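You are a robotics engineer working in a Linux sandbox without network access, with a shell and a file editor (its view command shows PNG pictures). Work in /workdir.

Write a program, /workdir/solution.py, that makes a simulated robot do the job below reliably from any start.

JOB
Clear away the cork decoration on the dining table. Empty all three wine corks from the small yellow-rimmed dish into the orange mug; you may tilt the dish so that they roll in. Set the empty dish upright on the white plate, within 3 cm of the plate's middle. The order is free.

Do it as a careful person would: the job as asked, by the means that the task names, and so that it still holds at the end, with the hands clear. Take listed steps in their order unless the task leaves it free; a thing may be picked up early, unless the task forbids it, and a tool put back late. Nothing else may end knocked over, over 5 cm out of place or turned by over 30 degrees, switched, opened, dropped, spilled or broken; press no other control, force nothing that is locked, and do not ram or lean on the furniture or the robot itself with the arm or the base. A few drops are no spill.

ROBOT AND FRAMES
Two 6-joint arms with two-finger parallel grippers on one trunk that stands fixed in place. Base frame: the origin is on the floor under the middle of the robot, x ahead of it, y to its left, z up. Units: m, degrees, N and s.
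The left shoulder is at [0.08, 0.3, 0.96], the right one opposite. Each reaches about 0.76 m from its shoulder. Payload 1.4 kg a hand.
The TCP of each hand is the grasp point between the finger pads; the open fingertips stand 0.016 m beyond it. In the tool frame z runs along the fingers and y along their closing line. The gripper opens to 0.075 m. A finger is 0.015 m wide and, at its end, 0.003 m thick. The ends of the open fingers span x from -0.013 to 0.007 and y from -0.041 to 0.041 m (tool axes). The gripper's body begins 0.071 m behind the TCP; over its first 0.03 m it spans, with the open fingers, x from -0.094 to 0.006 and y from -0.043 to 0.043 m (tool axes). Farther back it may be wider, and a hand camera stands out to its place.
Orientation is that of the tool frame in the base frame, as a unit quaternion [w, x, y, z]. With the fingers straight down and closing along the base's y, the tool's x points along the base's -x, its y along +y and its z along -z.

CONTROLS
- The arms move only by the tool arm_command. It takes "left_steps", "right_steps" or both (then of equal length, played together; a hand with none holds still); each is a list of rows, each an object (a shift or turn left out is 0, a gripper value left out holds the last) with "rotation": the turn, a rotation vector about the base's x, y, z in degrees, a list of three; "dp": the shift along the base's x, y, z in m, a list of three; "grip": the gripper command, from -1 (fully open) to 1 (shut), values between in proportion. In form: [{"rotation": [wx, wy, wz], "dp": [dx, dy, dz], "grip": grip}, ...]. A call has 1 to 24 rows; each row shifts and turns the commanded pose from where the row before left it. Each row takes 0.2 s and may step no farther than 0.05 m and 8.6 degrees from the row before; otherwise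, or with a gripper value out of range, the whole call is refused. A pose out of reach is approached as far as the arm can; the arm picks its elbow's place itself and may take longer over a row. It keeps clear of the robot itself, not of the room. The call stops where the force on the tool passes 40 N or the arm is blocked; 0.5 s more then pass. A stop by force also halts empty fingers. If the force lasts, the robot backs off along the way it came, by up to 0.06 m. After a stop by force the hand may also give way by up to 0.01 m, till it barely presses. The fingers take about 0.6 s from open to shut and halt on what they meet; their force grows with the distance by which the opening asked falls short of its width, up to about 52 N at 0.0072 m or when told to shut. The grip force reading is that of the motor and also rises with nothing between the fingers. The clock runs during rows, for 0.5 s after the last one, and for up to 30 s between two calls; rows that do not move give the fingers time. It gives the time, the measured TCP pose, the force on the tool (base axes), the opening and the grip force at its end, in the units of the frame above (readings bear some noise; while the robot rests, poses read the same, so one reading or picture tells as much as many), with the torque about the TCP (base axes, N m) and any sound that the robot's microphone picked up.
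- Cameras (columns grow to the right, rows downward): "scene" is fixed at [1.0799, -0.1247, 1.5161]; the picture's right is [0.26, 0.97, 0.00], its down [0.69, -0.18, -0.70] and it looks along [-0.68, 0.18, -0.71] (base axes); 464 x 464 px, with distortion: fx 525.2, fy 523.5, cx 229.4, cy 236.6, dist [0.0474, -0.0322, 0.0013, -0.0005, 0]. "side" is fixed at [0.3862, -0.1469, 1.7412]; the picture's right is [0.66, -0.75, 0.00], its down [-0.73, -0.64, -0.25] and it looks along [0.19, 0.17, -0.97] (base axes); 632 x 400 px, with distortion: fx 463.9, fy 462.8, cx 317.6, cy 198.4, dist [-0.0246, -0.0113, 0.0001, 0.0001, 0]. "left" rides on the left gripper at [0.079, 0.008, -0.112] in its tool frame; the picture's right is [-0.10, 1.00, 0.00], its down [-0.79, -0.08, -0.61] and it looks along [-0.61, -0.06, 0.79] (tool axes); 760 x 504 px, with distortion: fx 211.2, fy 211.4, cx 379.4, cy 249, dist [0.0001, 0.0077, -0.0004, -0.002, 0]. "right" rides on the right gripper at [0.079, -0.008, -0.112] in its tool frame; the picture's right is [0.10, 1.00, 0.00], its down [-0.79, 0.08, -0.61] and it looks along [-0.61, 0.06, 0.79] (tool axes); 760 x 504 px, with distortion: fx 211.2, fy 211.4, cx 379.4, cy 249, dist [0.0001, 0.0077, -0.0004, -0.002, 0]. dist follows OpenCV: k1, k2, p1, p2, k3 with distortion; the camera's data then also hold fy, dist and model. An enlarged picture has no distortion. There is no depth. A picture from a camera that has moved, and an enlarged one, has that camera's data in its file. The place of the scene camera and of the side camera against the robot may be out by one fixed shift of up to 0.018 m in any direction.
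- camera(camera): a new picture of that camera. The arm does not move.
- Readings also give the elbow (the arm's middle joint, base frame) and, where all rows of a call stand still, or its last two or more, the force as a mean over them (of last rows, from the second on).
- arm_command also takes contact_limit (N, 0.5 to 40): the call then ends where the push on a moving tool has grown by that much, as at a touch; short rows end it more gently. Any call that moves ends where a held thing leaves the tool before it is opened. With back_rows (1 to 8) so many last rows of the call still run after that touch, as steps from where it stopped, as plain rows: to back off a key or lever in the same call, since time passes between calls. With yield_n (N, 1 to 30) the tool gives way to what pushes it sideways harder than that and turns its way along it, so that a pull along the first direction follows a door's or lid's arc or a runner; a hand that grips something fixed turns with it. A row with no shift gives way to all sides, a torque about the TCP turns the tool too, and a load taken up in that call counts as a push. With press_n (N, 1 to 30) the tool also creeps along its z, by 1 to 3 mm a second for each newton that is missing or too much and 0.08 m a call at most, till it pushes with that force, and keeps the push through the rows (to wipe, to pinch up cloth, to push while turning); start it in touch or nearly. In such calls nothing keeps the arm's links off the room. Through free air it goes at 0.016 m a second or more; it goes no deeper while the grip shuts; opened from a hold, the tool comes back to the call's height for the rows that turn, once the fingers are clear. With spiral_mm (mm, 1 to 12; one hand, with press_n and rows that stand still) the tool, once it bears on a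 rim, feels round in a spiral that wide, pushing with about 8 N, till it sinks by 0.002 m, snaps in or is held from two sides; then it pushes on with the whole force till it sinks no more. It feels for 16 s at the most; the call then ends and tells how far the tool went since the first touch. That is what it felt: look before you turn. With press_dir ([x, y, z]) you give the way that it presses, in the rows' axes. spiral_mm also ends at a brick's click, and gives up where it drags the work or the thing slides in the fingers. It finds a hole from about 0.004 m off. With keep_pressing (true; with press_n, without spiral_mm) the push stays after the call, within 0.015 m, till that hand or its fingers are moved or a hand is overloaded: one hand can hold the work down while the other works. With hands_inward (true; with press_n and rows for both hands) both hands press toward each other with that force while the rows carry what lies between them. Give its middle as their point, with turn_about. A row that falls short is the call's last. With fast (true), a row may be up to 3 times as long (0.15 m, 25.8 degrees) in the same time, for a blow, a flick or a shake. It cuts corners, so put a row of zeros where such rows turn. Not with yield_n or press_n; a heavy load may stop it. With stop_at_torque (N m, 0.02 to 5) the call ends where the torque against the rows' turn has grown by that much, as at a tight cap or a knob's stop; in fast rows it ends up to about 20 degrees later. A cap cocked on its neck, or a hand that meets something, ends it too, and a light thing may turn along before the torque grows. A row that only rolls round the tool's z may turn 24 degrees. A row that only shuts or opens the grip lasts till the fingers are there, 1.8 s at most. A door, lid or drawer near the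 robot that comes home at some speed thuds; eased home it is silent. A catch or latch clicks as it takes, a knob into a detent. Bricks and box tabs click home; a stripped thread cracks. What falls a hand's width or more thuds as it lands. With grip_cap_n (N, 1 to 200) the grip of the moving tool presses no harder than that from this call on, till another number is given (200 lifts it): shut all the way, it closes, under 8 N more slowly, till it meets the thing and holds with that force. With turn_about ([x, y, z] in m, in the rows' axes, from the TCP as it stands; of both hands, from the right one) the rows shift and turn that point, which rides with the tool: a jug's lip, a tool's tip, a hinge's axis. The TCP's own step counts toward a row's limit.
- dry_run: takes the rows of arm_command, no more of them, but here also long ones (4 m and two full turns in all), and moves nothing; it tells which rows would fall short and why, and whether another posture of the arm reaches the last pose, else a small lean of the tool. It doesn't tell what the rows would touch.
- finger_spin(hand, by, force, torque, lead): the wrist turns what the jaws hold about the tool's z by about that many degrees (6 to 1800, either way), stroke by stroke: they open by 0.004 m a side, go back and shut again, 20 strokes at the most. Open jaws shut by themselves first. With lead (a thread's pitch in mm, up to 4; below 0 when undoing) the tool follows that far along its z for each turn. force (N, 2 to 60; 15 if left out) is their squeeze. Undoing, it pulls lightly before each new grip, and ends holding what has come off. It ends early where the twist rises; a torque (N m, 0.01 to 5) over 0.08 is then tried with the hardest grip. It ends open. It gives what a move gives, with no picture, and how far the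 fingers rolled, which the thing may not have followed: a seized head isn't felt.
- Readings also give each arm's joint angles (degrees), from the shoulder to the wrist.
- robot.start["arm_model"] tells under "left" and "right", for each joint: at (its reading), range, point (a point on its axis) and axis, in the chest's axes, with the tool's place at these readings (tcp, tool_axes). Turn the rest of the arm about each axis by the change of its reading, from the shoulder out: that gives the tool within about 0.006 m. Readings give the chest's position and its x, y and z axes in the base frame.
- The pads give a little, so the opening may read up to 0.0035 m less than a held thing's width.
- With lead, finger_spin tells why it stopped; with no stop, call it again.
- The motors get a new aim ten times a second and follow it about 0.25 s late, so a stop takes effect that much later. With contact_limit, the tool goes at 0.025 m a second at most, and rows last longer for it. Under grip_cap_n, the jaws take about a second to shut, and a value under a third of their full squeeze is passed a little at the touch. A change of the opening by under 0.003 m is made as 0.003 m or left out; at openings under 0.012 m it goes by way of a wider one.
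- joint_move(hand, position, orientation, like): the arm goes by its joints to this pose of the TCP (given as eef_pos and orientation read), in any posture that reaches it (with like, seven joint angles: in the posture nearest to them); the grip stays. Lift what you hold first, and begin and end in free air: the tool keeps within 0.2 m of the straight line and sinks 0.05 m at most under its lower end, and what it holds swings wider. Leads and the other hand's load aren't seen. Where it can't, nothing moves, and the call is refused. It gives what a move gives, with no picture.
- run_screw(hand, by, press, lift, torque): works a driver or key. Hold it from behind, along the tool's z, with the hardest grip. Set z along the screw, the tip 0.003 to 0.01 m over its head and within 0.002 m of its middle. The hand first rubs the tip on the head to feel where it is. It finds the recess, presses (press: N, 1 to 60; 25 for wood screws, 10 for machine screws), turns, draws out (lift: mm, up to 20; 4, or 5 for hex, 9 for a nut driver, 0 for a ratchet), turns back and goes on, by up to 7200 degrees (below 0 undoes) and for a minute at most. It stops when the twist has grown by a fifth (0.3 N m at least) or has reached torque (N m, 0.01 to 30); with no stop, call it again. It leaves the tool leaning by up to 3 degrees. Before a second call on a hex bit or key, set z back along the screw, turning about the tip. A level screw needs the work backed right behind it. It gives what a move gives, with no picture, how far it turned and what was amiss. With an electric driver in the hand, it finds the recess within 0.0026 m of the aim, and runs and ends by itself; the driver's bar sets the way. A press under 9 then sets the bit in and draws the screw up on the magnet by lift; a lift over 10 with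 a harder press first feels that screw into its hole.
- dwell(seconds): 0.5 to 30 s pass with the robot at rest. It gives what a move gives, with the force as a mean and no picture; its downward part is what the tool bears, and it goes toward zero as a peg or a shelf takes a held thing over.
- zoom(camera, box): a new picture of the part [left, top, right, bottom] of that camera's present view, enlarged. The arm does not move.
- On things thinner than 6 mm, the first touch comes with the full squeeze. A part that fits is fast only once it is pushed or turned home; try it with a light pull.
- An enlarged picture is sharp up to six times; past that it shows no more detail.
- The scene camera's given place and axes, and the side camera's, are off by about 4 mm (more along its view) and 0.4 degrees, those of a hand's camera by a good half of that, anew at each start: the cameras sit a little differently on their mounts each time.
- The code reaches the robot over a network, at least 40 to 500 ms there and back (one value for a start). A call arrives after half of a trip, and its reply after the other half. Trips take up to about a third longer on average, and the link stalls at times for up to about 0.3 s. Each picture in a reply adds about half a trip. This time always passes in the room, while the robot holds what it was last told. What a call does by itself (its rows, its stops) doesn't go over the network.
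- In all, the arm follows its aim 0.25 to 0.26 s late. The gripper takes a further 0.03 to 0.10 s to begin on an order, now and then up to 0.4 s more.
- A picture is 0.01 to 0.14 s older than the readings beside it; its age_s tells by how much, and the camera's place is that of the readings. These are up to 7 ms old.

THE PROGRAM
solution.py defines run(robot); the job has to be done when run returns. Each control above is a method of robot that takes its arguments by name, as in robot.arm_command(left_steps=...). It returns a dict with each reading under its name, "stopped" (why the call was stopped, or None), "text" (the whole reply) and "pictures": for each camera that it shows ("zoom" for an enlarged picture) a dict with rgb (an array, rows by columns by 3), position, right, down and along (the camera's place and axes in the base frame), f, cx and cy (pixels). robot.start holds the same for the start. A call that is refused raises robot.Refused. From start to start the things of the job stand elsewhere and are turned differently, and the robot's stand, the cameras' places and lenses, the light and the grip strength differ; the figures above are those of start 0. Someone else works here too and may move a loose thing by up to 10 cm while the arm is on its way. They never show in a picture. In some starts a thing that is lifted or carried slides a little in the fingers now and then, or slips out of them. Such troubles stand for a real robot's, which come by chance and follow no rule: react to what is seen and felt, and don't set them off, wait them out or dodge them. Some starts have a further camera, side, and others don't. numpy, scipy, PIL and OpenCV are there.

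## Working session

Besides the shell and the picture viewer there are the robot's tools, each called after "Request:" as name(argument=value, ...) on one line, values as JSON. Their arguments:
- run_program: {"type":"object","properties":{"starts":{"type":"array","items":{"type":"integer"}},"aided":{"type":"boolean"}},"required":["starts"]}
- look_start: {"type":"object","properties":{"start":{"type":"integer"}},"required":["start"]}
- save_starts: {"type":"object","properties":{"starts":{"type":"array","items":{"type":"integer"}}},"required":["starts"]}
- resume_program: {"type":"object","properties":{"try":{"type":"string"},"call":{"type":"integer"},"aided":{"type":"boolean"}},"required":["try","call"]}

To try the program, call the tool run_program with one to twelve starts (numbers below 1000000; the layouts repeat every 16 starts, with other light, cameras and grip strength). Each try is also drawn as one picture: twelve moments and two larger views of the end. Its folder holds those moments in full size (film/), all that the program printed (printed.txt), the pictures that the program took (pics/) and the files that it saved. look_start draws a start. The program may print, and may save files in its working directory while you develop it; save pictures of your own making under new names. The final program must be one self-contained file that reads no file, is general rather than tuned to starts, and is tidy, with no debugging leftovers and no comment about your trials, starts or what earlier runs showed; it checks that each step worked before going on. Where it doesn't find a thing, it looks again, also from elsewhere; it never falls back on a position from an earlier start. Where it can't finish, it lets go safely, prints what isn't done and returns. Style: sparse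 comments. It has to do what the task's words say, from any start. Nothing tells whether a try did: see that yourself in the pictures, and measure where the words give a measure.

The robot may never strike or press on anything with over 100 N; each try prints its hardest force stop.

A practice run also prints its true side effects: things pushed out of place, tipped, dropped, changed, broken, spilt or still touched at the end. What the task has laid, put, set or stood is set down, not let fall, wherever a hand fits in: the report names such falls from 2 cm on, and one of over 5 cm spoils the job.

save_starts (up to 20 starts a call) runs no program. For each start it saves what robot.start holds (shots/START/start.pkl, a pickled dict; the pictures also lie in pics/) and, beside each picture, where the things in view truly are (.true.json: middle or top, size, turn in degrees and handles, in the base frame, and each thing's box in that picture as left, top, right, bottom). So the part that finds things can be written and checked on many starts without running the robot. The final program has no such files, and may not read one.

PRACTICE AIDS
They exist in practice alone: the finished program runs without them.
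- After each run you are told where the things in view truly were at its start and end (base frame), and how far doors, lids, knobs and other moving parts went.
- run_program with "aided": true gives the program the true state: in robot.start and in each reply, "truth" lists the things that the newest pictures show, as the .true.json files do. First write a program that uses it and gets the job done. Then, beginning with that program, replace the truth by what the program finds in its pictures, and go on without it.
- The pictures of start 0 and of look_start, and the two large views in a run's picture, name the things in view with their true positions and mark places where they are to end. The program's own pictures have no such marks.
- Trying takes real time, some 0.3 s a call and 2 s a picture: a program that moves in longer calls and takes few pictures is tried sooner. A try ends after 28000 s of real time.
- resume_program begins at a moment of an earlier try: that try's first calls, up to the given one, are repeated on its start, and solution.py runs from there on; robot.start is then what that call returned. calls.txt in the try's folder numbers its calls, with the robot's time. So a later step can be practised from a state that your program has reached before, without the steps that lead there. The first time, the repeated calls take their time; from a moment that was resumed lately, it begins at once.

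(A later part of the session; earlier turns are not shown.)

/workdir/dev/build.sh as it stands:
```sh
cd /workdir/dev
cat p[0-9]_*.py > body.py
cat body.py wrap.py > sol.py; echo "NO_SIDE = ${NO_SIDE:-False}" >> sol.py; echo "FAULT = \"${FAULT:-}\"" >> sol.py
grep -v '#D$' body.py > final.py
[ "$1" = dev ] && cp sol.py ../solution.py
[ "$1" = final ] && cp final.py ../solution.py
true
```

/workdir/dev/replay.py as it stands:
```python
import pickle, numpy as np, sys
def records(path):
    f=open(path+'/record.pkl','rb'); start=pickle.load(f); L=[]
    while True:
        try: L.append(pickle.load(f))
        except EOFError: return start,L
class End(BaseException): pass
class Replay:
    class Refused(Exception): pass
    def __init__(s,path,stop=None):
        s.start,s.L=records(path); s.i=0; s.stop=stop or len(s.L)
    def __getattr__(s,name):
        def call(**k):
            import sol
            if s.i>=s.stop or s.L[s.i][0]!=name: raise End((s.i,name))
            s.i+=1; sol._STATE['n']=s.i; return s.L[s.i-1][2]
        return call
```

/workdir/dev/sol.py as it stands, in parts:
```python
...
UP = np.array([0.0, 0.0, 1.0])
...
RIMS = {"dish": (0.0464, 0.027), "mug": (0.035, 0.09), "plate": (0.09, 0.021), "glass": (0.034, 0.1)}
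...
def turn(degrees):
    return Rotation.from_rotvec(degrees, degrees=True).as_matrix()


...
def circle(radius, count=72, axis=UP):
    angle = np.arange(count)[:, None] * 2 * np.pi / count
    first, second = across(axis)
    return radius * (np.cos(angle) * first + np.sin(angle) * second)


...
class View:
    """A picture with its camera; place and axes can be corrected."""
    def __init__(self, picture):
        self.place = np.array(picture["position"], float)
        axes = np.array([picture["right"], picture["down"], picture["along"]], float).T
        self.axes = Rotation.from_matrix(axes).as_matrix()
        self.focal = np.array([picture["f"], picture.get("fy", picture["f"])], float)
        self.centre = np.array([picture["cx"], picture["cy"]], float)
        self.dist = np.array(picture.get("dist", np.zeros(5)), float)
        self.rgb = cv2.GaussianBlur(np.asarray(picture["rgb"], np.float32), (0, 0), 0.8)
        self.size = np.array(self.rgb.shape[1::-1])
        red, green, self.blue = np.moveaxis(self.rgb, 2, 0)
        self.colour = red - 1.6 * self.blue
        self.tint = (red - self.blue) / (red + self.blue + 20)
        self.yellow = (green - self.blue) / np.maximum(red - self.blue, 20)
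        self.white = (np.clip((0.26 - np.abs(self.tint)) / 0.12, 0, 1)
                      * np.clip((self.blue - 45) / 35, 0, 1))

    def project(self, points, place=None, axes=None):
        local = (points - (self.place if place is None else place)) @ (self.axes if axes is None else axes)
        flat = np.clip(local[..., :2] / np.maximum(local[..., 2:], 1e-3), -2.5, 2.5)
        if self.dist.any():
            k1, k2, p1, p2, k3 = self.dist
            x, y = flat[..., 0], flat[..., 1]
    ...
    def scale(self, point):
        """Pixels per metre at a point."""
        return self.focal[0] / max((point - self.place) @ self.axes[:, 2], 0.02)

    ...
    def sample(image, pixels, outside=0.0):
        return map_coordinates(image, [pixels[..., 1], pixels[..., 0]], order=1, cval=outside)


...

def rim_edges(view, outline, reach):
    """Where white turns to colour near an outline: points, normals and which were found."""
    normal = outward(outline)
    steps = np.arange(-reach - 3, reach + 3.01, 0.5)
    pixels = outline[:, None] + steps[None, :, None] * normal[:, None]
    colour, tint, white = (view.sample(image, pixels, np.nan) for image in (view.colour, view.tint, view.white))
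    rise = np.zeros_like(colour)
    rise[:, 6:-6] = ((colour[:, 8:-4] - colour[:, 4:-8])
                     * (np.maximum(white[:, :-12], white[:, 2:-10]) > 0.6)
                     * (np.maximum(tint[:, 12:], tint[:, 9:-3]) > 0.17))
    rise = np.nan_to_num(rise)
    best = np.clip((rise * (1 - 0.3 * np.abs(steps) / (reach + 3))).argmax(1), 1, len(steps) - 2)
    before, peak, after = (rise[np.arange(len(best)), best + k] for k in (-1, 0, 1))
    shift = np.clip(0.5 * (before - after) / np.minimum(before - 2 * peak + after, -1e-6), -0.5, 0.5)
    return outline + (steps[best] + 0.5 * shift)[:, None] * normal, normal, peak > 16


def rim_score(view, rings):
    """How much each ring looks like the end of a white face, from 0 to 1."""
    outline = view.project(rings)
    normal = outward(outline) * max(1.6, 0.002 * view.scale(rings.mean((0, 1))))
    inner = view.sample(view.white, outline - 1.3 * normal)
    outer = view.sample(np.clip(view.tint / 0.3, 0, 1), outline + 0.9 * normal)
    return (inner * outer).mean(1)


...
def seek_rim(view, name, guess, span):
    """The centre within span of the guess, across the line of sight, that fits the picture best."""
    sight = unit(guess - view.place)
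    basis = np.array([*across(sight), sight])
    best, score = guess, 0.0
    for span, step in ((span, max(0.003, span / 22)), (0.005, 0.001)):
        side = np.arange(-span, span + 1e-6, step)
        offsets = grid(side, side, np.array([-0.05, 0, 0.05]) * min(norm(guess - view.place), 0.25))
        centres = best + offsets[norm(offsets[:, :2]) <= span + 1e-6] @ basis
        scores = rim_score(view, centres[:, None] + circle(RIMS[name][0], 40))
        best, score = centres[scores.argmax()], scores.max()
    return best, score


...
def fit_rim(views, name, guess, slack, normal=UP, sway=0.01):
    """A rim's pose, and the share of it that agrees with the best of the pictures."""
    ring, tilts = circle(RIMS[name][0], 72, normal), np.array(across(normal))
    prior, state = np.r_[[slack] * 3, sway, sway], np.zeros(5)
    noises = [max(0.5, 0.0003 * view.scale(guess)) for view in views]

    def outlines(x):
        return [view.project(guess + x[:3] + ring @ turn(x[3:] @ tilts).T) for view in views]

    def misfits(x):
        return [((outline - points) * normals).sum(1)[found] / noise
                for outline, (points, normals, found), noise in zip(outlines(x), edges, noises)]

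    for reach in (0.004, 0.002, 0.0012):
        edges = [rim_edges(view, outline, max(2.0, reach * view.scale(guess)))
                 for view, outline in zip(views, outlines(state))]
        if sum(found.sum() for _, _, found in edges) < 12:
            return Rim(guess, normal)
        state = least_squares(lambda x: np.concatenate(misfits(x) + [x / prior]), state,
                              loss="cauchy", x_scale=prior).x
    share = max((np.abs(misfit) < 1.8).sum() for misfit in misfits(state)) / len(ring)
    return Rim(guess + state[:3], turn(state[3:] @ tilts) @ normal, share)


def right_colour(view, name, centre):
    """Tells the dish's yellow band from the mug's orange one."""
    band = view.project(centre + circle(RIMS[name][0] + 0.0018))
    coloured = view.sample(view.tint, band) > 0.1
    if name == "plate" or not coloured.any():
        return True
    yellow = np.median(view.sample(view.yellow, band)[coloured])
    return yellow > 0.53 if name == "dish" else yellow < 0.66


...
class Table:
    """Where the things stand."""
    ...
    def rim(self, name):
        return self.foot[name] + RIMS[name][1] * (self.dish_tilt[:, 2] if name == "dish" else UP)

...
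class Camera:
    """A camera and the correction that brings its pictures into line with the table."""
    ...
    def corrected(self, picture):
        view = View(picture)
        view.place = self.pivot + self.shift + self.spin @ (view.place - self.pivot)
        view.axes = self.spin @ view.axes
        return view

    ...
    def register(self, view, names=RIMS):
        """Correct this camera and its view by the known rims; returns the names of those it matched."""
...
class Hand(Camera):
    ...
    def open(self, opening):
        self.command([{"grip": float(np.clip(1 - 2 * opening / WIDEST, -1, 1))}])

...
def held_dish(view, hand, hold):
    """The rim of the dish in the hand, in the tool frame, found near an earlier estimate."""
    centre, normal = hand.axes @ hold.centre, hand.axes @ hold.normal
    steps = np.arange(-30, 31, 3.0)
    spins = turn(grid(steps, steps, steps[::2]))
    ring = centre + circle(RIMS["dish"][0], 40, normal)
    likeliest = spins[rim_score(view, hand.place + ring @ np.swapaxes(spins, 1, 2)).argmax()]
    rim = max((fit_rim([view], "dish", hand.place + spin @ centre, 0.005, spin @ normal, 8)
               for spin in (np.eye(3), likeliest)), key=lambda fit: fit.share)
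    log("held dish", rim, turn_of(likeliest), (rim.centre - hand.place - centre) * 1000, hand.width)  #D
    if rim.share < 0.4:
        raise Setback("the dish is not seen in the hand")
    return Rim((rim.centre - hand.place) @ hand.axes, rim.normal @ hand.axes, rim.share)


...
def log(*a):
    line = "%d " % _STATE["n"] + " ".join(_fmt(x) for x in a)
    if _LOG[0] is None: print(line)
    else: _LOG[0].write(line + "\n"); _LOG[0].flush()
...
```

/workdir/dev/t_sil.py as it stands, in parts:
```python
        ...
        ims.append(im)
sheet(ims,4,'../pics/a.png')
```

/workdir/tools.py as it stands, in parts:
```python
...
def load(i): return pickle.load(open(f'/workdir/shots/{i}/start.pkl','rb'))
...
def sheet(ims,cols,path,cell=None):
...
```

```bash
cd /workdir/runs; for d in 009_* 010_* 011_* 012_* 013_*; do awk -v d=$d '/ drop /{on=1; printf "%s", d} on&&/register (left|right)/{match($0,/mug:[0-9.]+/); printf " %s:%s", $1, (RSTART? substr($0,RSTART+4,RLENGTH-4):"--")} /release|SETBACK/{if(on)print ""; on=0}' $d/log.txt; done | awk '{s=s" | "$0; if(NR%3==0){print s; s=""}}END{print s}' | sed 's/_start/_/g' | cut -c1-170
```

```text
 | 009_17 40:1.00 47:0.78 54:0.64 | 009_17 96:0.82 101:0.67 110:0.58 | 009_17 152:0.65 160:0.61 167:0.51
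 | 009_18 65:1.00 74:1.00 81:0.67 | 009_18 124:1.00 130:1.00 138:0.68 | 009_19 41:0.94 47:0.78 57:0.36
 | 009_19 99:0.83 106:0.79 114:0.58 | 009_20 41:0.97 49:0.65 57:0.51 | 009_20 100:0.62 107:0.58 116:0.64
 | 009_20 155:0.68 164:0.61 171:0.49 | 009_24 42:0.81 51:0.68 58:0.42 | 009_24 101:0.71 109:0.53 117:--
 | 009_25 41:0.72 49:0.61 57:0.39 | 009_25 100:-- 107:0.90 118:0.42 | 009_25 163:-- 167:0.64 178:0.43
 | 009_26 41:1.00 49:0.78 57:-- | 009_26 98:0.94 103:0.60 112:0.44 | 009_28 41:0.90 48:0.79 56:0.50
 | 009_28 99:0.81 106:0.67 114:0.43 | 009_29 42:0.99 51:0.81 58:0.56 | 009_29 103:0.92 113:0.85 121:0.57
 | 009_5 39:0.82 45:0.54 53:-- | 009_5 96:0.50 103:0.42 110:-- | 009_6 41:0.88 49:0.79 54:0.47
 | 009_6 96:0.46 103:0.86 110:0.68 | 009_6 148:0.64 154:0.65 160:0.43 | 009_7 40:0.93 49:0.78 57:0.62
 | 009_7 94:0.74 102:0.74 109:0.56 | 009_7 148:0.79 157:0.76 164:0.54 | 010_30 43:0.89 53:0.78 60:--
 | 010_30 103:0.82 112:0.67 120:-- | 010_30 164:0.69 169:0.38 179:-- | 010_31 41:0.72 50:0.69 56:0.79
 | 010_31 98:0.65 105:0.72 114:0.58 | 010_32 44:0.93 49:0.76 58:0.43 | 010_32 98:0.68 105:0.67 113:--
 | 010_33 43:0.89 51:0.72 60:0.53 | 010_33 101:0.57 107:0.57 116:0.54 | 010_33 157:0.58 165:0.47 172:--
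 | 010_34 41:0.97 50:0.76 57:0.69 | 010_34 102:0.90 108:0.60 115:0.53 | 010_35 41:0.81 49:0.76 56:0.43
 | 010_35 99:0.92 108:1.00 116:0.53 | 010_35 159:0.69 165:0.81 174:0.40 | 010_36 39:0.81 44:0.64 53:0.38
 | 010_36 95:0.46 102:0.46 109:-- | 010_37 40:0.83 47:0.60 54:0.46 | 010_37
 | 010_37 135:-- 144:-- | 010_37 155:0.85 162:0.43 169:0.46 | 010_37 211:0.65 217:0.54 225:--
 | 010_38 42:0.96 47:0.81 54:0.74 | 010_38 97:0.94 104:1.00 113:0.57 | 010_38 155:0.88 163:0.62 170:0.51
 | 010_39 40:0.89 46:0.71 54:0.69 | 010_39 94:0.78 102:0.62 110:0.49 | 010_39 147:0.72 154:0.57 161:0.42
 | 010_40 40:0.86 49:0.76 56:0.50 | 010_40 99:0.90 108:0.81 116:0.56 | 010_40 158:0.76 167:0.64 174:0.47
 | 010_41 43:0.90 52:0.74 60:0.54 | 010_41 103:-- 112:-- | 010_41 123:0.93 130:0.75 136:0.56
 | 010_41 180:0.57 188:0.69 194:0.47 | 012_42 104:1.00 108:0.76 116:0.56 | 012_42 158:0.90 167:0.71 176:0.50
 | 012_44 101:0.93 109:0.86 118:0.49 | 012_44 160:0.83 169:0.65 177:0.40 | 012_44 220:0.68 226:0.62 234:0.40
 | 012_47 105:0.86 112:0.99 120:0.62 | 012_47 159:0.58 169:0.53 176:0.42 | 012_47 219:0.61 227:0.79 235:0.44
 | 012_49 171:0.64 180:0.51 189:0.46 | 012_49 262:0.74 267:0.47 276:0.38 | 012_50 77:0.96 84:0.81 91:0.51
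 | 012_50 131:0.88 139:1.00 148:0.54 | 012_50 192:0.75 199:0.49 207:0.42 | 012_52 188:1.00 195:1.00 202:0.83
 | 012_52 242:0.69 250:0.60 256:0.57 | 013_49 80:0.97 88:1.00 95:0.64 | 013_49 139:0.72 145:0.50 154:0.49
 | 013_49 203:0.54 211:0.49 219:-- | 013_53 82:0.72 89:0.54 97:0.57 | 013_53 139:0.71 145:0.61 153:--
 | 013_53 197:0.57 206:0.44 214:0.51 | 013_54 82:0.79 91:0.86 99:0.54 | 013_54 141:0.68 150:0.86 159:0.65
 | 013_55 81:-- 89:-- | 013_55 102:-- 108:-- | 013_55 121:-- 129:--
 | 013_56 81:0.64 88:0.64 96:0.69 | 013_56 139:0.76 147:0.62 154:0.40 | 013_56 196:0.57 204:0.50 212:0.42
 | 013_57 79:0.83 89:0.69 97:0.51 | 013_57 146:0.75 150:0.60 160:0.43 | 013_58 78:0.82 87:0.69 95:--
 | 013_59 79:0.97 87:0.99 95:0.97 | 013_59 138:0.79 144:0.81 151:0.47
```

```bash
cd /workdir/dev; sh build.sh x; cat > mug_data.py <<'E'
import glob, re, pickle, numpy as np
from replay import records
vec=lambda s: np.array([float(x) for x in s.split()])
out=[]
for d in sorted(glob.glob('../runs/009_*')+glob.glob('../runs/01[0-9]_*')):
    try: st,L=records(d)
    except Exception: continue
    foot={}; corr={}; on=0; k=0
    for line in open(d+'/log.txt'):
        m=re.match(r'(\d+) locate \w+ (\w+) \[(.*?)\]',line)
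        if m: foot[m[2]]=vec(m[3])
        if re.match(r'\d+ drop ',line): on=1;k=0
        if 'release' in line or 'SETBACK' in line: on=0
        m=re.match(r'(\d+) register (left|right) \[(.*?)\] \[(.*?)\] \{(.*)\}',line)
        if m:
            n,h=int(m[1]),m[2]; new=(vec(m[3]),vec(m[4])/1000)
            if on and h in corr and L[n-1][0]=='camera':
                r=L[n-1][2]; p=dict(r['pictures'][h]); p['rgb']=np.uint8(p['rgb'])
                out.append(dict(run=d[8:],n=n,k=k,pic=p,pivot=np.array(r[h+'_eef_pos']),before=corr[h],after=new,foot=dict(foot),shares=m[5])); k+=1
            corr[h]=new
pickle.dump(out,open('mug.pkl','wb')); print(len(out))
E
python3 mug_data.py; cat > t_mug0.py <<'E'
import sys; sys.path.insert(0,'..')
import pickle; from sol import *; from tools import sheet
D=pickle.load(open('mug.pkl','rb'))
def sh(e):
    import re; m=re.search(r'mug:([\d.]+)',e['shares']); return float(m[1]) if m else 0
sel=[e for e in D if e['k']<2 and sh(e)<0.5]; ims=[]
for e in sel[:24]:
    im=e['pic']['rgb'][90:300,270:490].copy(); im=cv2.resize(im,None,fx=1.0,fy=1.0); cv2.putText(im,'%s %d %.2f'%(e['run'].replace('start',''),e['n'],sh(e)),(2,14),0,0.45,(0,0,255),1); ims.append(im)
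print(len(sel)); sheet(ims,6,'../pics/a.png',(220,210))
E
python3 t_mug0.py
```

```text
Traceback (most recent call last):
  File "/workdir/dev/mug_data.py", line 19, in <module>
    out.append(dict(run=d[8:],n=n,k=k,pic=p,pivot=np.array(r[h+'_eef_pos']),before=corr[h],after=new,foot=dict(foot),shares=m[5])); k+=1
                                                           ~^^^^^^^^^^^^^^
KeyError: 'right_eef_pos'
Traceback (most recent call last):
  File "/workdir/dev/t_mug0.py", line 3, in <module>
    D=pickle.load(open('mug.pkl','rb'))
                  ~~~~^^^^^^^^^^^^^^^^
FileNotFoundError: [Errno 2] No such file or directory: 'mug.pkl'
```

View /workdir/pics/a.png

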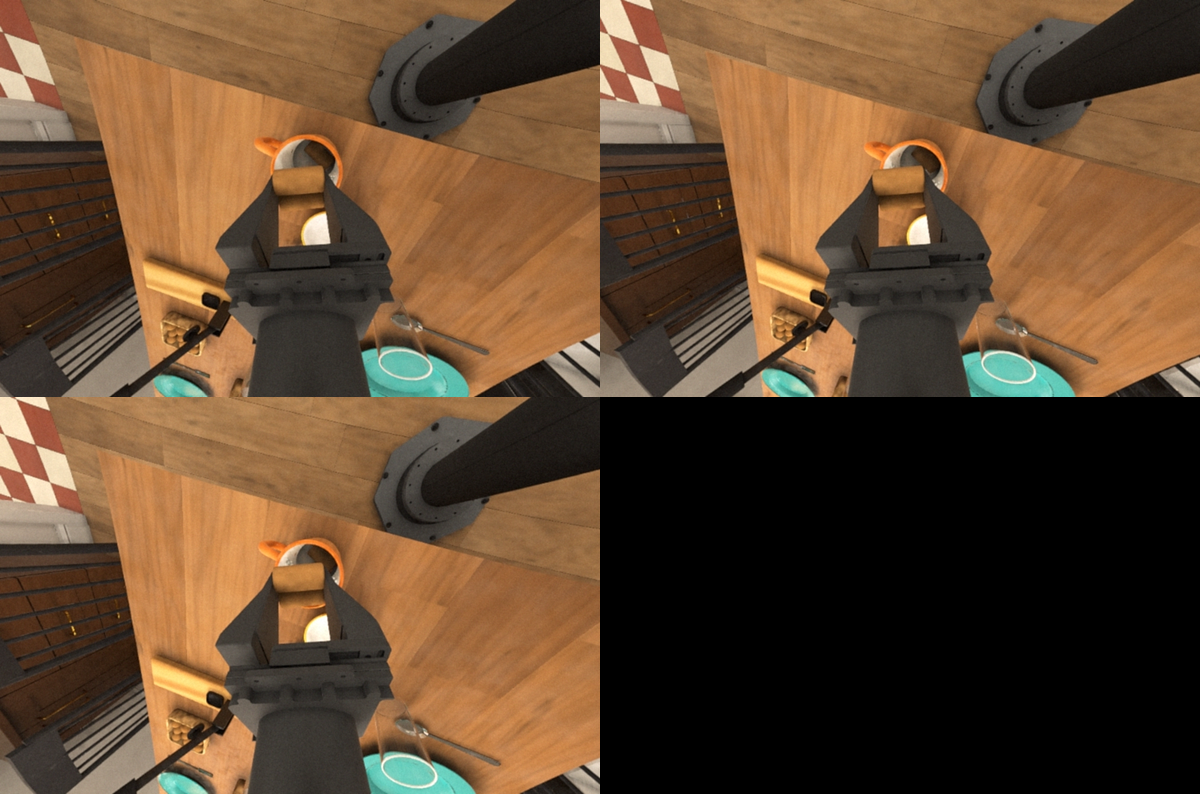

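```bash
cd /workdir/dev; sed -i "s/pivot=np.array(r\[h+'_eef_pos'\])/pivot=np.array([x[2] for x in L[:n] if h+'_eef_pos' in x[2]][-1][h+'_eef_pos'])/" mug_data.py; python3 mug_data.py; python3 t_mug0.py
```

```text
286
23
```

View /workdir/pics/a.png

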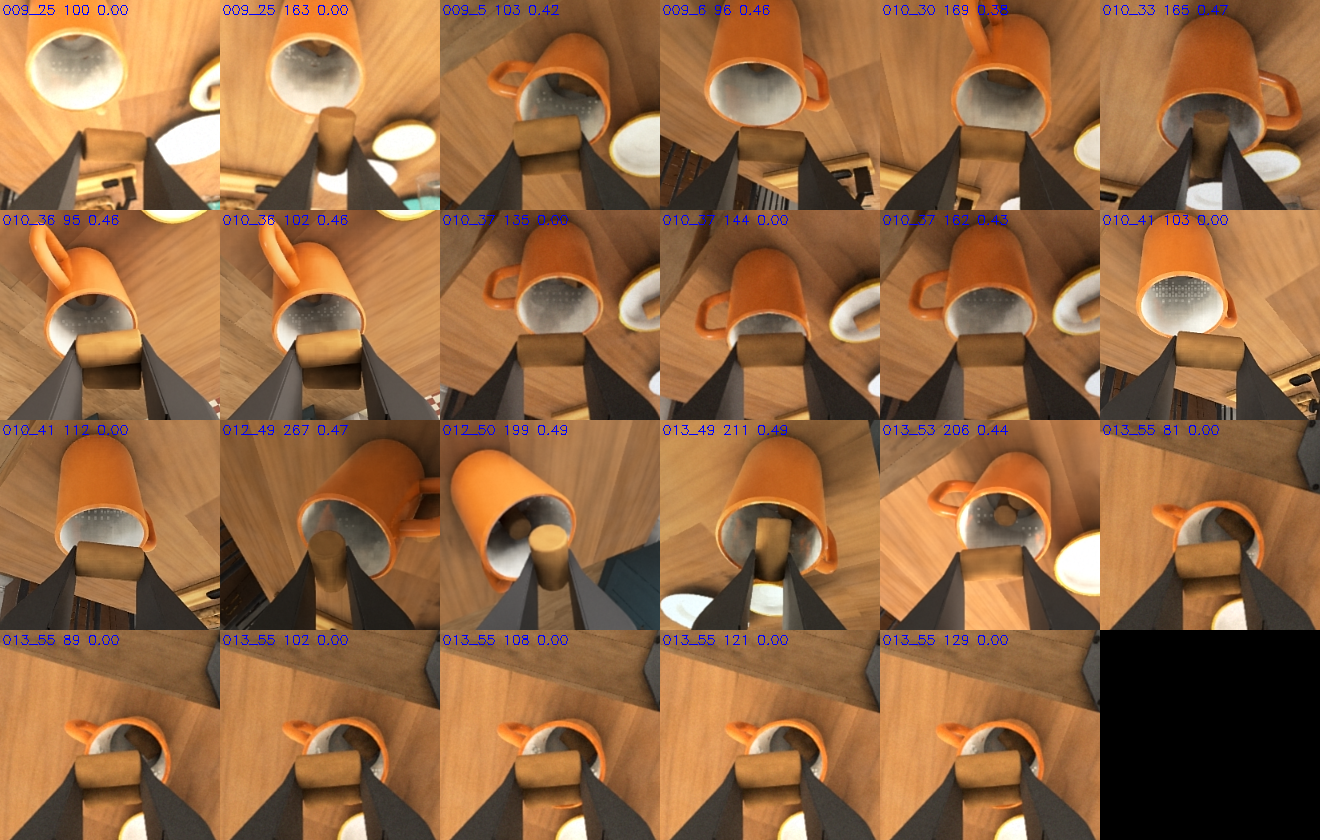

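```bash
cd /workdir/dev; cp -r /workdir/dev /tmp/dev_bak_$(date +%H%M) 2>/dev/null; cat > t_mug.py <<'E'
import sys,re,pickle; sys.path.insert(0,'..')
import sol; from sol import *
sol.log=lambda *a: None
from multiprocessing import Pool
D=pickle.load(open('mug.pkl','rb'))
class R: start={'pictures':{'x':{'position':[0,0,0]}}}
def one(e):
    t=Table(); t.foot=e['foot']; t.height=e['foot']['mug'][2]
    c=Camera(R,'x',t); c.doubt=lambda:(0.006,1.8); c.pivot=e['pivot']; c.spin=turn(e['before'][0]); c.shift=e['before'][1].copy()
    v=c.corrected(e['pic']); got={}
    sol.log=lambda *a: got.update(a[-1])
    names=c.register(v,('mug','plate') if e['k']<2 else ('mug',))
    err=t.rim('mug')-fit_rim([v],'mug',t.rim('mug'),0.004).centre if 'mug' in names else np.zeros(3)
    return got.get('mug',0), (c.shift+err)*1000
if __name__=='__main__':
    with Pool(2) as p: res=p.map(one,D)
    pickle.dump(res,open(sys.argv[1],'wb'))
    for k in range(3):
        s=np.array([r[0] for r,e in zip(res,D) if e['k']==k]); print(k,len(s),'fail',(s==0).sum(),'pct',np.percentile(s,[5,10,25,50]).round(2))
    if len(sys.argv)>2:
        old=pickle.load(open(sys.argv[2],'rb'))
        d=np.array([a[1]-b[1] for a,b in zip(res,old) if a[0] and b[0]]); print('diff rms',np.sqrt((d**2).mean(0)).round(2),'max',np.abs(d).max(0).round(1))
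        for a,b,e in zip(res,old,D):
            if e['k']<2 and (b[0]<0.45 or a[0]<0.5) or a[0] and b[0] and np.abs(a[1]-b[1]).max()>2.5: print(e['run'],e['n'],e['k'],round(b[0],2),round(a[0],2),(a[1]-b[1]).round(1))
E
export OMP_NUM_THREADS=1 OPENBLAS_NUM_THREADS=1; time python3 t_mug.py /tmp/m0.pkl
python3 - <<'E'
import re
s=open('p2_view.py').read()
s=s.replace('''        red, green, self.blue = np.moveaxis(self.rgb, 2, 0)
''','''        red, green, self.blue = np.moveaxis(self.rgb, 2, 0)
        self.clipped = (red > 250).astype(np.float32)
''')
s=s.replace('''                      * np.clip((self.blue - 45) / 35, 0, 1))
''','''                      * np.clip((self.blue - 45) / 35, 0, 1))
        self.shaded = np.clip(4.2 - 7 * red / (cv2.dilate(red * (self.tint > 0.4), np.ones((15, 15))) + 1), 0, 1)

    def face(self, name):
        """What may lie within a rim: white, and in the mug deep shade as well."""
        return np.maximum(self.white, self.shaded) if name == "mug" else self.white
''')
s=s.replace('def rim_edges(view, outline, reach):','def rim_edges(view, name, outline, reach):')
s=s.replace('for image in (view.colour, view.tint, view.white))','for image in (view.colour, view.tint, view.face(name)))')
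s=s.replace('def rim_score(view, rings):','def rim_score(view, name, rings):')
s=s.replace('inner = view.sample(view.white, outline - 1.3 * normal)','inner = view.sample(view.face(name), outline - 1.3 * normal)')
s=s.replace('scores = rim_score(view, centres','scores = rim_score(view, name, centres')
s=s.replace('rim_edges(view, outline, max','rim_edges(view, name, outline, max')
s=s.replace('''    coloured = view.sample(view.tint, band) > 0.1
''','''    coloured = view.sample(view.tint, band) > 0.1
    if (coloured & (view.sample(view.clipped, band) == 0)).sum() > 8:
        coloured &= view.sample(view.clipped, band) == 0
''')
open('p2_view.py','w').write(s)
s=open('p6_job.py').read()
s=s.replace('rim_score(view, hand.place','rim_score(view, "dish", hand.place')
open('p6_job.py','w').write(s)
E
sh build.sh x; python3 t_mug.py /tmp/m1.pkl /tmp/m0.pkl
```

```text
0 97 fail 4 pct [0.51 0.58 0.68 0.81]
1 97 fail 4 pct [0.42 0.48 0.6  0.69]
2 92 fail 14 pct [0.   0.   0.42 0.49]
0 97 fail 1 pct [0.65 0.72 0.78 0.9 ]
1 97 fail 1 pct [0.57 0.62 0.69 0.76]
2 92 fail 1 pct [0.5  0.56 0.6  0.65]
diff rms [0.44 0.4  0.22] max [2.6 3.  1. ]
009_start25 100 0 0 0 [0. 0. 0.]
009_start5 103 1 0.43 0.67 [-0.6  0.1 -0.1]
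010_start30 169 1 0.39 0.6 [0.6 2.6 1. ]
010_start37 144 1 0 0 [0. 0. 0.]
012_start50 192 0 0.75 0.94 [-0.5 -3.   0.6]
013_start53 206 1 0.44 0.61 [ 0.7 -0.1 -0.1]
013_start55 81 0 0 0.54 [ 2.8  4.7 -4.1]
013_start55 89 1 0 0.53 [ 1.   3.6 -2.9]
013_start55 102 0 0 0.51 [-2.1  4.5 -3.8]
013_start55 108 1 0 0.49 [-1.5  4.5 -4.2]
013_start55 121 0 0 0.47 [-4.7  4.5 -5.7]
013_start55 129 1 0 0.49 [-1.   3.8 -2.9]
013_start57 146 0 0.75 0.9 [ 2.6 -0.7  0.6]
real	0m9.137s
user	0m15.975s
sys	0m1.334s
```

```bash
cd /workdir/dev; cat > t_mug2.py <<'E'
import pickle; from sol import *
D=pickle.load(open('mug.pkl','rb')); out=[]
for e in D:
    v=View(e['pic']); sp=turn(e['after'][0]); v.place=e['pivot']+e['after'][1]+sp@(v.place-e['pivot']); v.axes=sp@v.axes
    for name in ('mug','dish'):
        if name not in e['foot']: continue
        c,s=seek_rim(v,name,e['foot'][name]+RIMS[name][1]*UP,0.012)
        if s<0.4: continue
        band=v.project(c+circle(RIMS[name][0]+0.0018)); col=v.sample(v.tint,band)>0.1; un=col&(v.sample(v.clipped,band)==0); y=v.sample(v.yellow,band)
        out.append((name,np.median(y[col]),np.median(y[un]) if un.sum()>8 else -1,un.sum(),col.sum(),e['run'],e['n']))
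for r in sorted([o for o in out if o[0]=='mug'],key=lambda o:-o[1])[:10]: print('%s %.2f %.2f %d %d %s %d'%r)
for r in sorted([o for o in out if o[0]=='dish'],key=lambda o:o[2] if o[2]>0 else o[1])[:10]: print('%s %.2f %.2f %d %d %s %d'%r)
E
python3 t_mug2.py
```

```text
mug 0.64 0.57 14 72 009_start25 100
mug 0.64 0.49 11 72 009_start25 41
mug 0.60 0.60 9 72 010_start36 39
mug 0.60 0.56 43 72 012_start50 77
mug 0.57 0.48 14 72 009_start25 163
mug 0.55 0.55 72 72 013_start57 146
mug 0.54 0.46 18 72 009_start25 107
mug 0.54 0.54 72 72 009_start17 96
mug 0.54 0.51 28 72 010_start41 123
mug 0.54 0.45 18 72 010_start38 42
dish 0.67 0.53 31 45 013_start53 153
dish 0.54 0.54 37 37 013_start49 219
dish 0.58 0.55 48 53 010_start33 172
dish 0.69 0.57 54 68 009_start28 114
dish 0.71 0.59 36 72 013_start53 214
dish 0.60 0.59 68 72 009_start29 113
dish 0.59 0.59 72 72 009_start29 103
dish 0.65 0.59 50 72 013_start53 89
dish 0.62 0.60 57 72 010_start32 49
dish 0.60 0.60 60 60 010_start33 165
```

```bash
cd /workdir/dev; python3 - <<'E'
s=open('p2_view.py').read()
s=s.replace('''        self.clipped = (red > 250).astype(np.float32)
''','')
s=s.replace('''    if (coloured & (view.sample(view.clipped, band) == 0)).sum() > 8:
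        coloured &= view.sample(view.clipped, band) == 0
''','')
open('p2_view.py','w').write(s)
E
sh build.sh x; for s in 56 57 58; do echo == $s; f=../runs/013_start$s/log.txt; n=$(grep -n "FAULT [0-9]* \[" $f | tail -1 | cut -d: -f1); tail -n +$n $f | grep -v "  go" | head -24 | cut -c1-170; done
```

```text
== 56
263 FAULT 10 [0.5311 0.1922 0.8409]
263 SETBACK injected slip
264 SETBACK the dish has slipped out
271 register right [-1.21 0.2657 -0.7619] [8.3 10.2 5.5] {mug:0.78 plate:0.99}
273 register left [-2.2 3.2 -0.8013] [7.3 14.8 -2.4] {mug:0.82 plate:1.00}
274 observe (mug plate glass) 2
281 register right [-1.35 0.2153 -0.8934] [13.7 8.4 4.6] {mug:0.78 plate:1.00}
283 register left [-0.5297 3.6 -0.4057] [8.0 22.1 -1.7] {mug:0.78 plate:0.86}
284 observe (mug plate glass) 2
291 register right [-1.35 0.2153 -0.8934] [13.7 8.4 4.6] {}
292 register left [-2.9 2.5 -0.8589] [7.7 5.6 2.1] {plate:0.67}
292 observe (mug plate glass) 2
292 SETBACK not found: dish
299 register right [-1.18 0.3676 -0.9676] [9.7 8.6 5.3] {mug:0.82 plate:1.00}
301 register left [-2.5 3.4 -0.5005] [8.4 16.2 -1.7] {mug:0.82 plate:1.00}
302 observe (mug plate glass) 2
309 register right [-1.39 0.0372 -0.7545] [13.2 8.5 3.9] {mug:0.72 plate:1.00}
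311 register left [-0.3598 3.6 -0.4584] [7.3 20.3 -1.39] {mug:0.76 plate:0.78}
312 observe (mug plate glass) 2
319 register right [-1.39 0.0372 -0.7545] [13.2 8.5 3.9] {}
320 register left [-3.0 2.5 -0.7617] [7.8 6.5 1.6] {plate:0.72}
320 observe (mug plate glass) 2
320 SETBACK not found: dish
327 register right [-1.22 0.4973 -0.9877] [9.3 8.8 5.8] {mug:0.85 plate:0.97}
== 57
211 FAULT 8 [0.5601 0.1001 0.8399]
211 SETBACK injected slip
212 SETBACK the dish has slipped out
219 register right [-2.1 4.1 0.5329] [20.8 4.5 -17.0] {mug:0.88 plate:1.00}
220 locate right dish [0.6538 -0.1675 0.7482]
221 register left [-0.1847 3.4 -0.6133] [15.7 5.7 -8.4] {mug:0.92 plate:0.96}
221 observe (mug plate glass dish) 1
222   dish view scene [-2.9 -25.3 -16.3] [0.0000 0.0000 1.00] 0.0000
223   dish view side [14.2 -4.9 -24.2] [0.0000 0.0000 1.00] 0.0000
230 register right [-4.1 3.2 0.0147] [20.5 -1.48 -15.3] {mug:0.78 plate:1.00}
231 locate right dish [0.6513 -0.1924 0.7482]
232 register left [1.39 3.1 -0.3055] [16.6 12.6 -10.6] {mug:0.96 plate:0.92}
232 observe (mug plate glass dish) 1
233   dish view scene [-2.6 -25.4 -16.1] [0.0000 0.0000 1.00] 0.0000
234   dish view side [7.9 12.3 -5.6] [0.0000 0.0000 1.00] 0.0000
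239 locate scene mug [0.5767 -0.1874 0.7482]
242 register right [-0.4155 4.5 0.0727] [16.6 13.1 -14.6] {mug:0.78 plate:0.44}
243 locate right dish [0.6249 -0.1454 0.7482]
244 register left [-1.39 3.1 -1.06] [16.4 1.36 -5.2] {plate:0.96}
244 observe (mug plate glass dish) 1
245   dish view scene [-3.9 -25.2 -16.2] [0.0000 0.0000 1.00] 0.0000
246   dish view side [3.0 9.1 -4.0] [0.0000 0.0000 1.00] 0.0000
246   dish view left [24.6 -12.7 -12.3] [0.0000 0.0000 1.00] 0.0000
246 SETBACK not found: the corks
== 58
166 FAULT 9 [0.5894 0.1644 0.8403]
166 SETBACK injected slip
167 SETBACK the dish has slipped out
173 locate scene mug [0.5982 -0.1523 0.7531]
176 register right [0.4419 2.1 0.9992] [4.4 15.8 -2.7] {mug:0.86 plate:0.88}
177 locate right dish [0.6810 -0.1237 0.7531]
178 register left [1.39 0.3728 -2.8] [-7.5 16.1 4.1] {plate:0.96 mug:0.85}
178 observe (mug plate glass dish) 1
179   dish view scene [-16.8 -14.0 -20.9] [0.0000 0.0000 1.00] 0.0000
180   dish view side [9.3 10.1 -14.1] [0.0000 0.0000 1.00] 0.0000
181   dish view left [-0.7890 9.1 -12.2] [0.0000 0.0000 1.00] 0.0000
186 locate scene mug [0.5983 -0.1523 0.7531]
189 register right [-0.3788 2.2 0.9402] [4.6 10.3 -0.4074] {mug:0.83 plate:0.90}
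191 register left [1.9 -0.2950 -2.3] [-5.1 19.3 2.7] {mug:0.83 plate:0.96}
192 observe (mug plate glass) 1
197 locate scene mug [0.5983 -0.1523 0.7531]
200 register right [1.22 2.0 1.16] [0.5828 16.8 0.0392] {mug:0.75 plate:0.43}
202 register left [1.48 0.4601 -4.2] [-5.6 15.0 4.3] {plate:1.00}
203 observe (mug plate glass) 1
203 SETBACK not found: dish
208 locate scene mug [0.5983 -0.1523 0.7531]
211 register right [0.3830 1.9 0.9033] [1.12 15.4 -0.8715] {mug:0.92 plate:0.93}
213 register left [1.30 0.3164 -2.4] [-7.2 17.2 4.1] {mug:0.78 plate:0.97}
214 observe (mug plate glass) 1
```

```bash
cd /workdir/dev; cat > t_onplate.py <<'E'
import sys; sys.path.insert(0,'..')
from replay import *; from tools import sheet; from sol import *
import re
ims=[]
for run,ns in (('013_start56',range(265,275)),('013_start57',range(213,222)),('013_start58',range(168,179))):
    st,L=records('../runs/'+run)
    plate=[np.array([float(x) for x in m.split()]) for m in re.findall(r'locate \w+ plate \[(.*?)\]',open('../runs/'+run+'/log.txt').read())][-1]
    for n in ns:
        if L[n-1][0]!='camera': continue
        p=list(L[n-1][2]['pictures'].values())[0]; v=View(p); c=v.project(plate+0.02*UP); r=0.13*v.scale(plate)
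        M=np.array([[110/r,0,110-c[0]*110/r],[0,110/r,110-c[1]*110/r]])
        ims.append(cv2.warpAffine(np.uint8(p['rgb']),M,(220,220),flags=cv2.INTER_CUBIC))
sheet(ims,4,'../pics/a.png',(280,280))
E
python3 t_onplate.py
```

```text
(no output)
```

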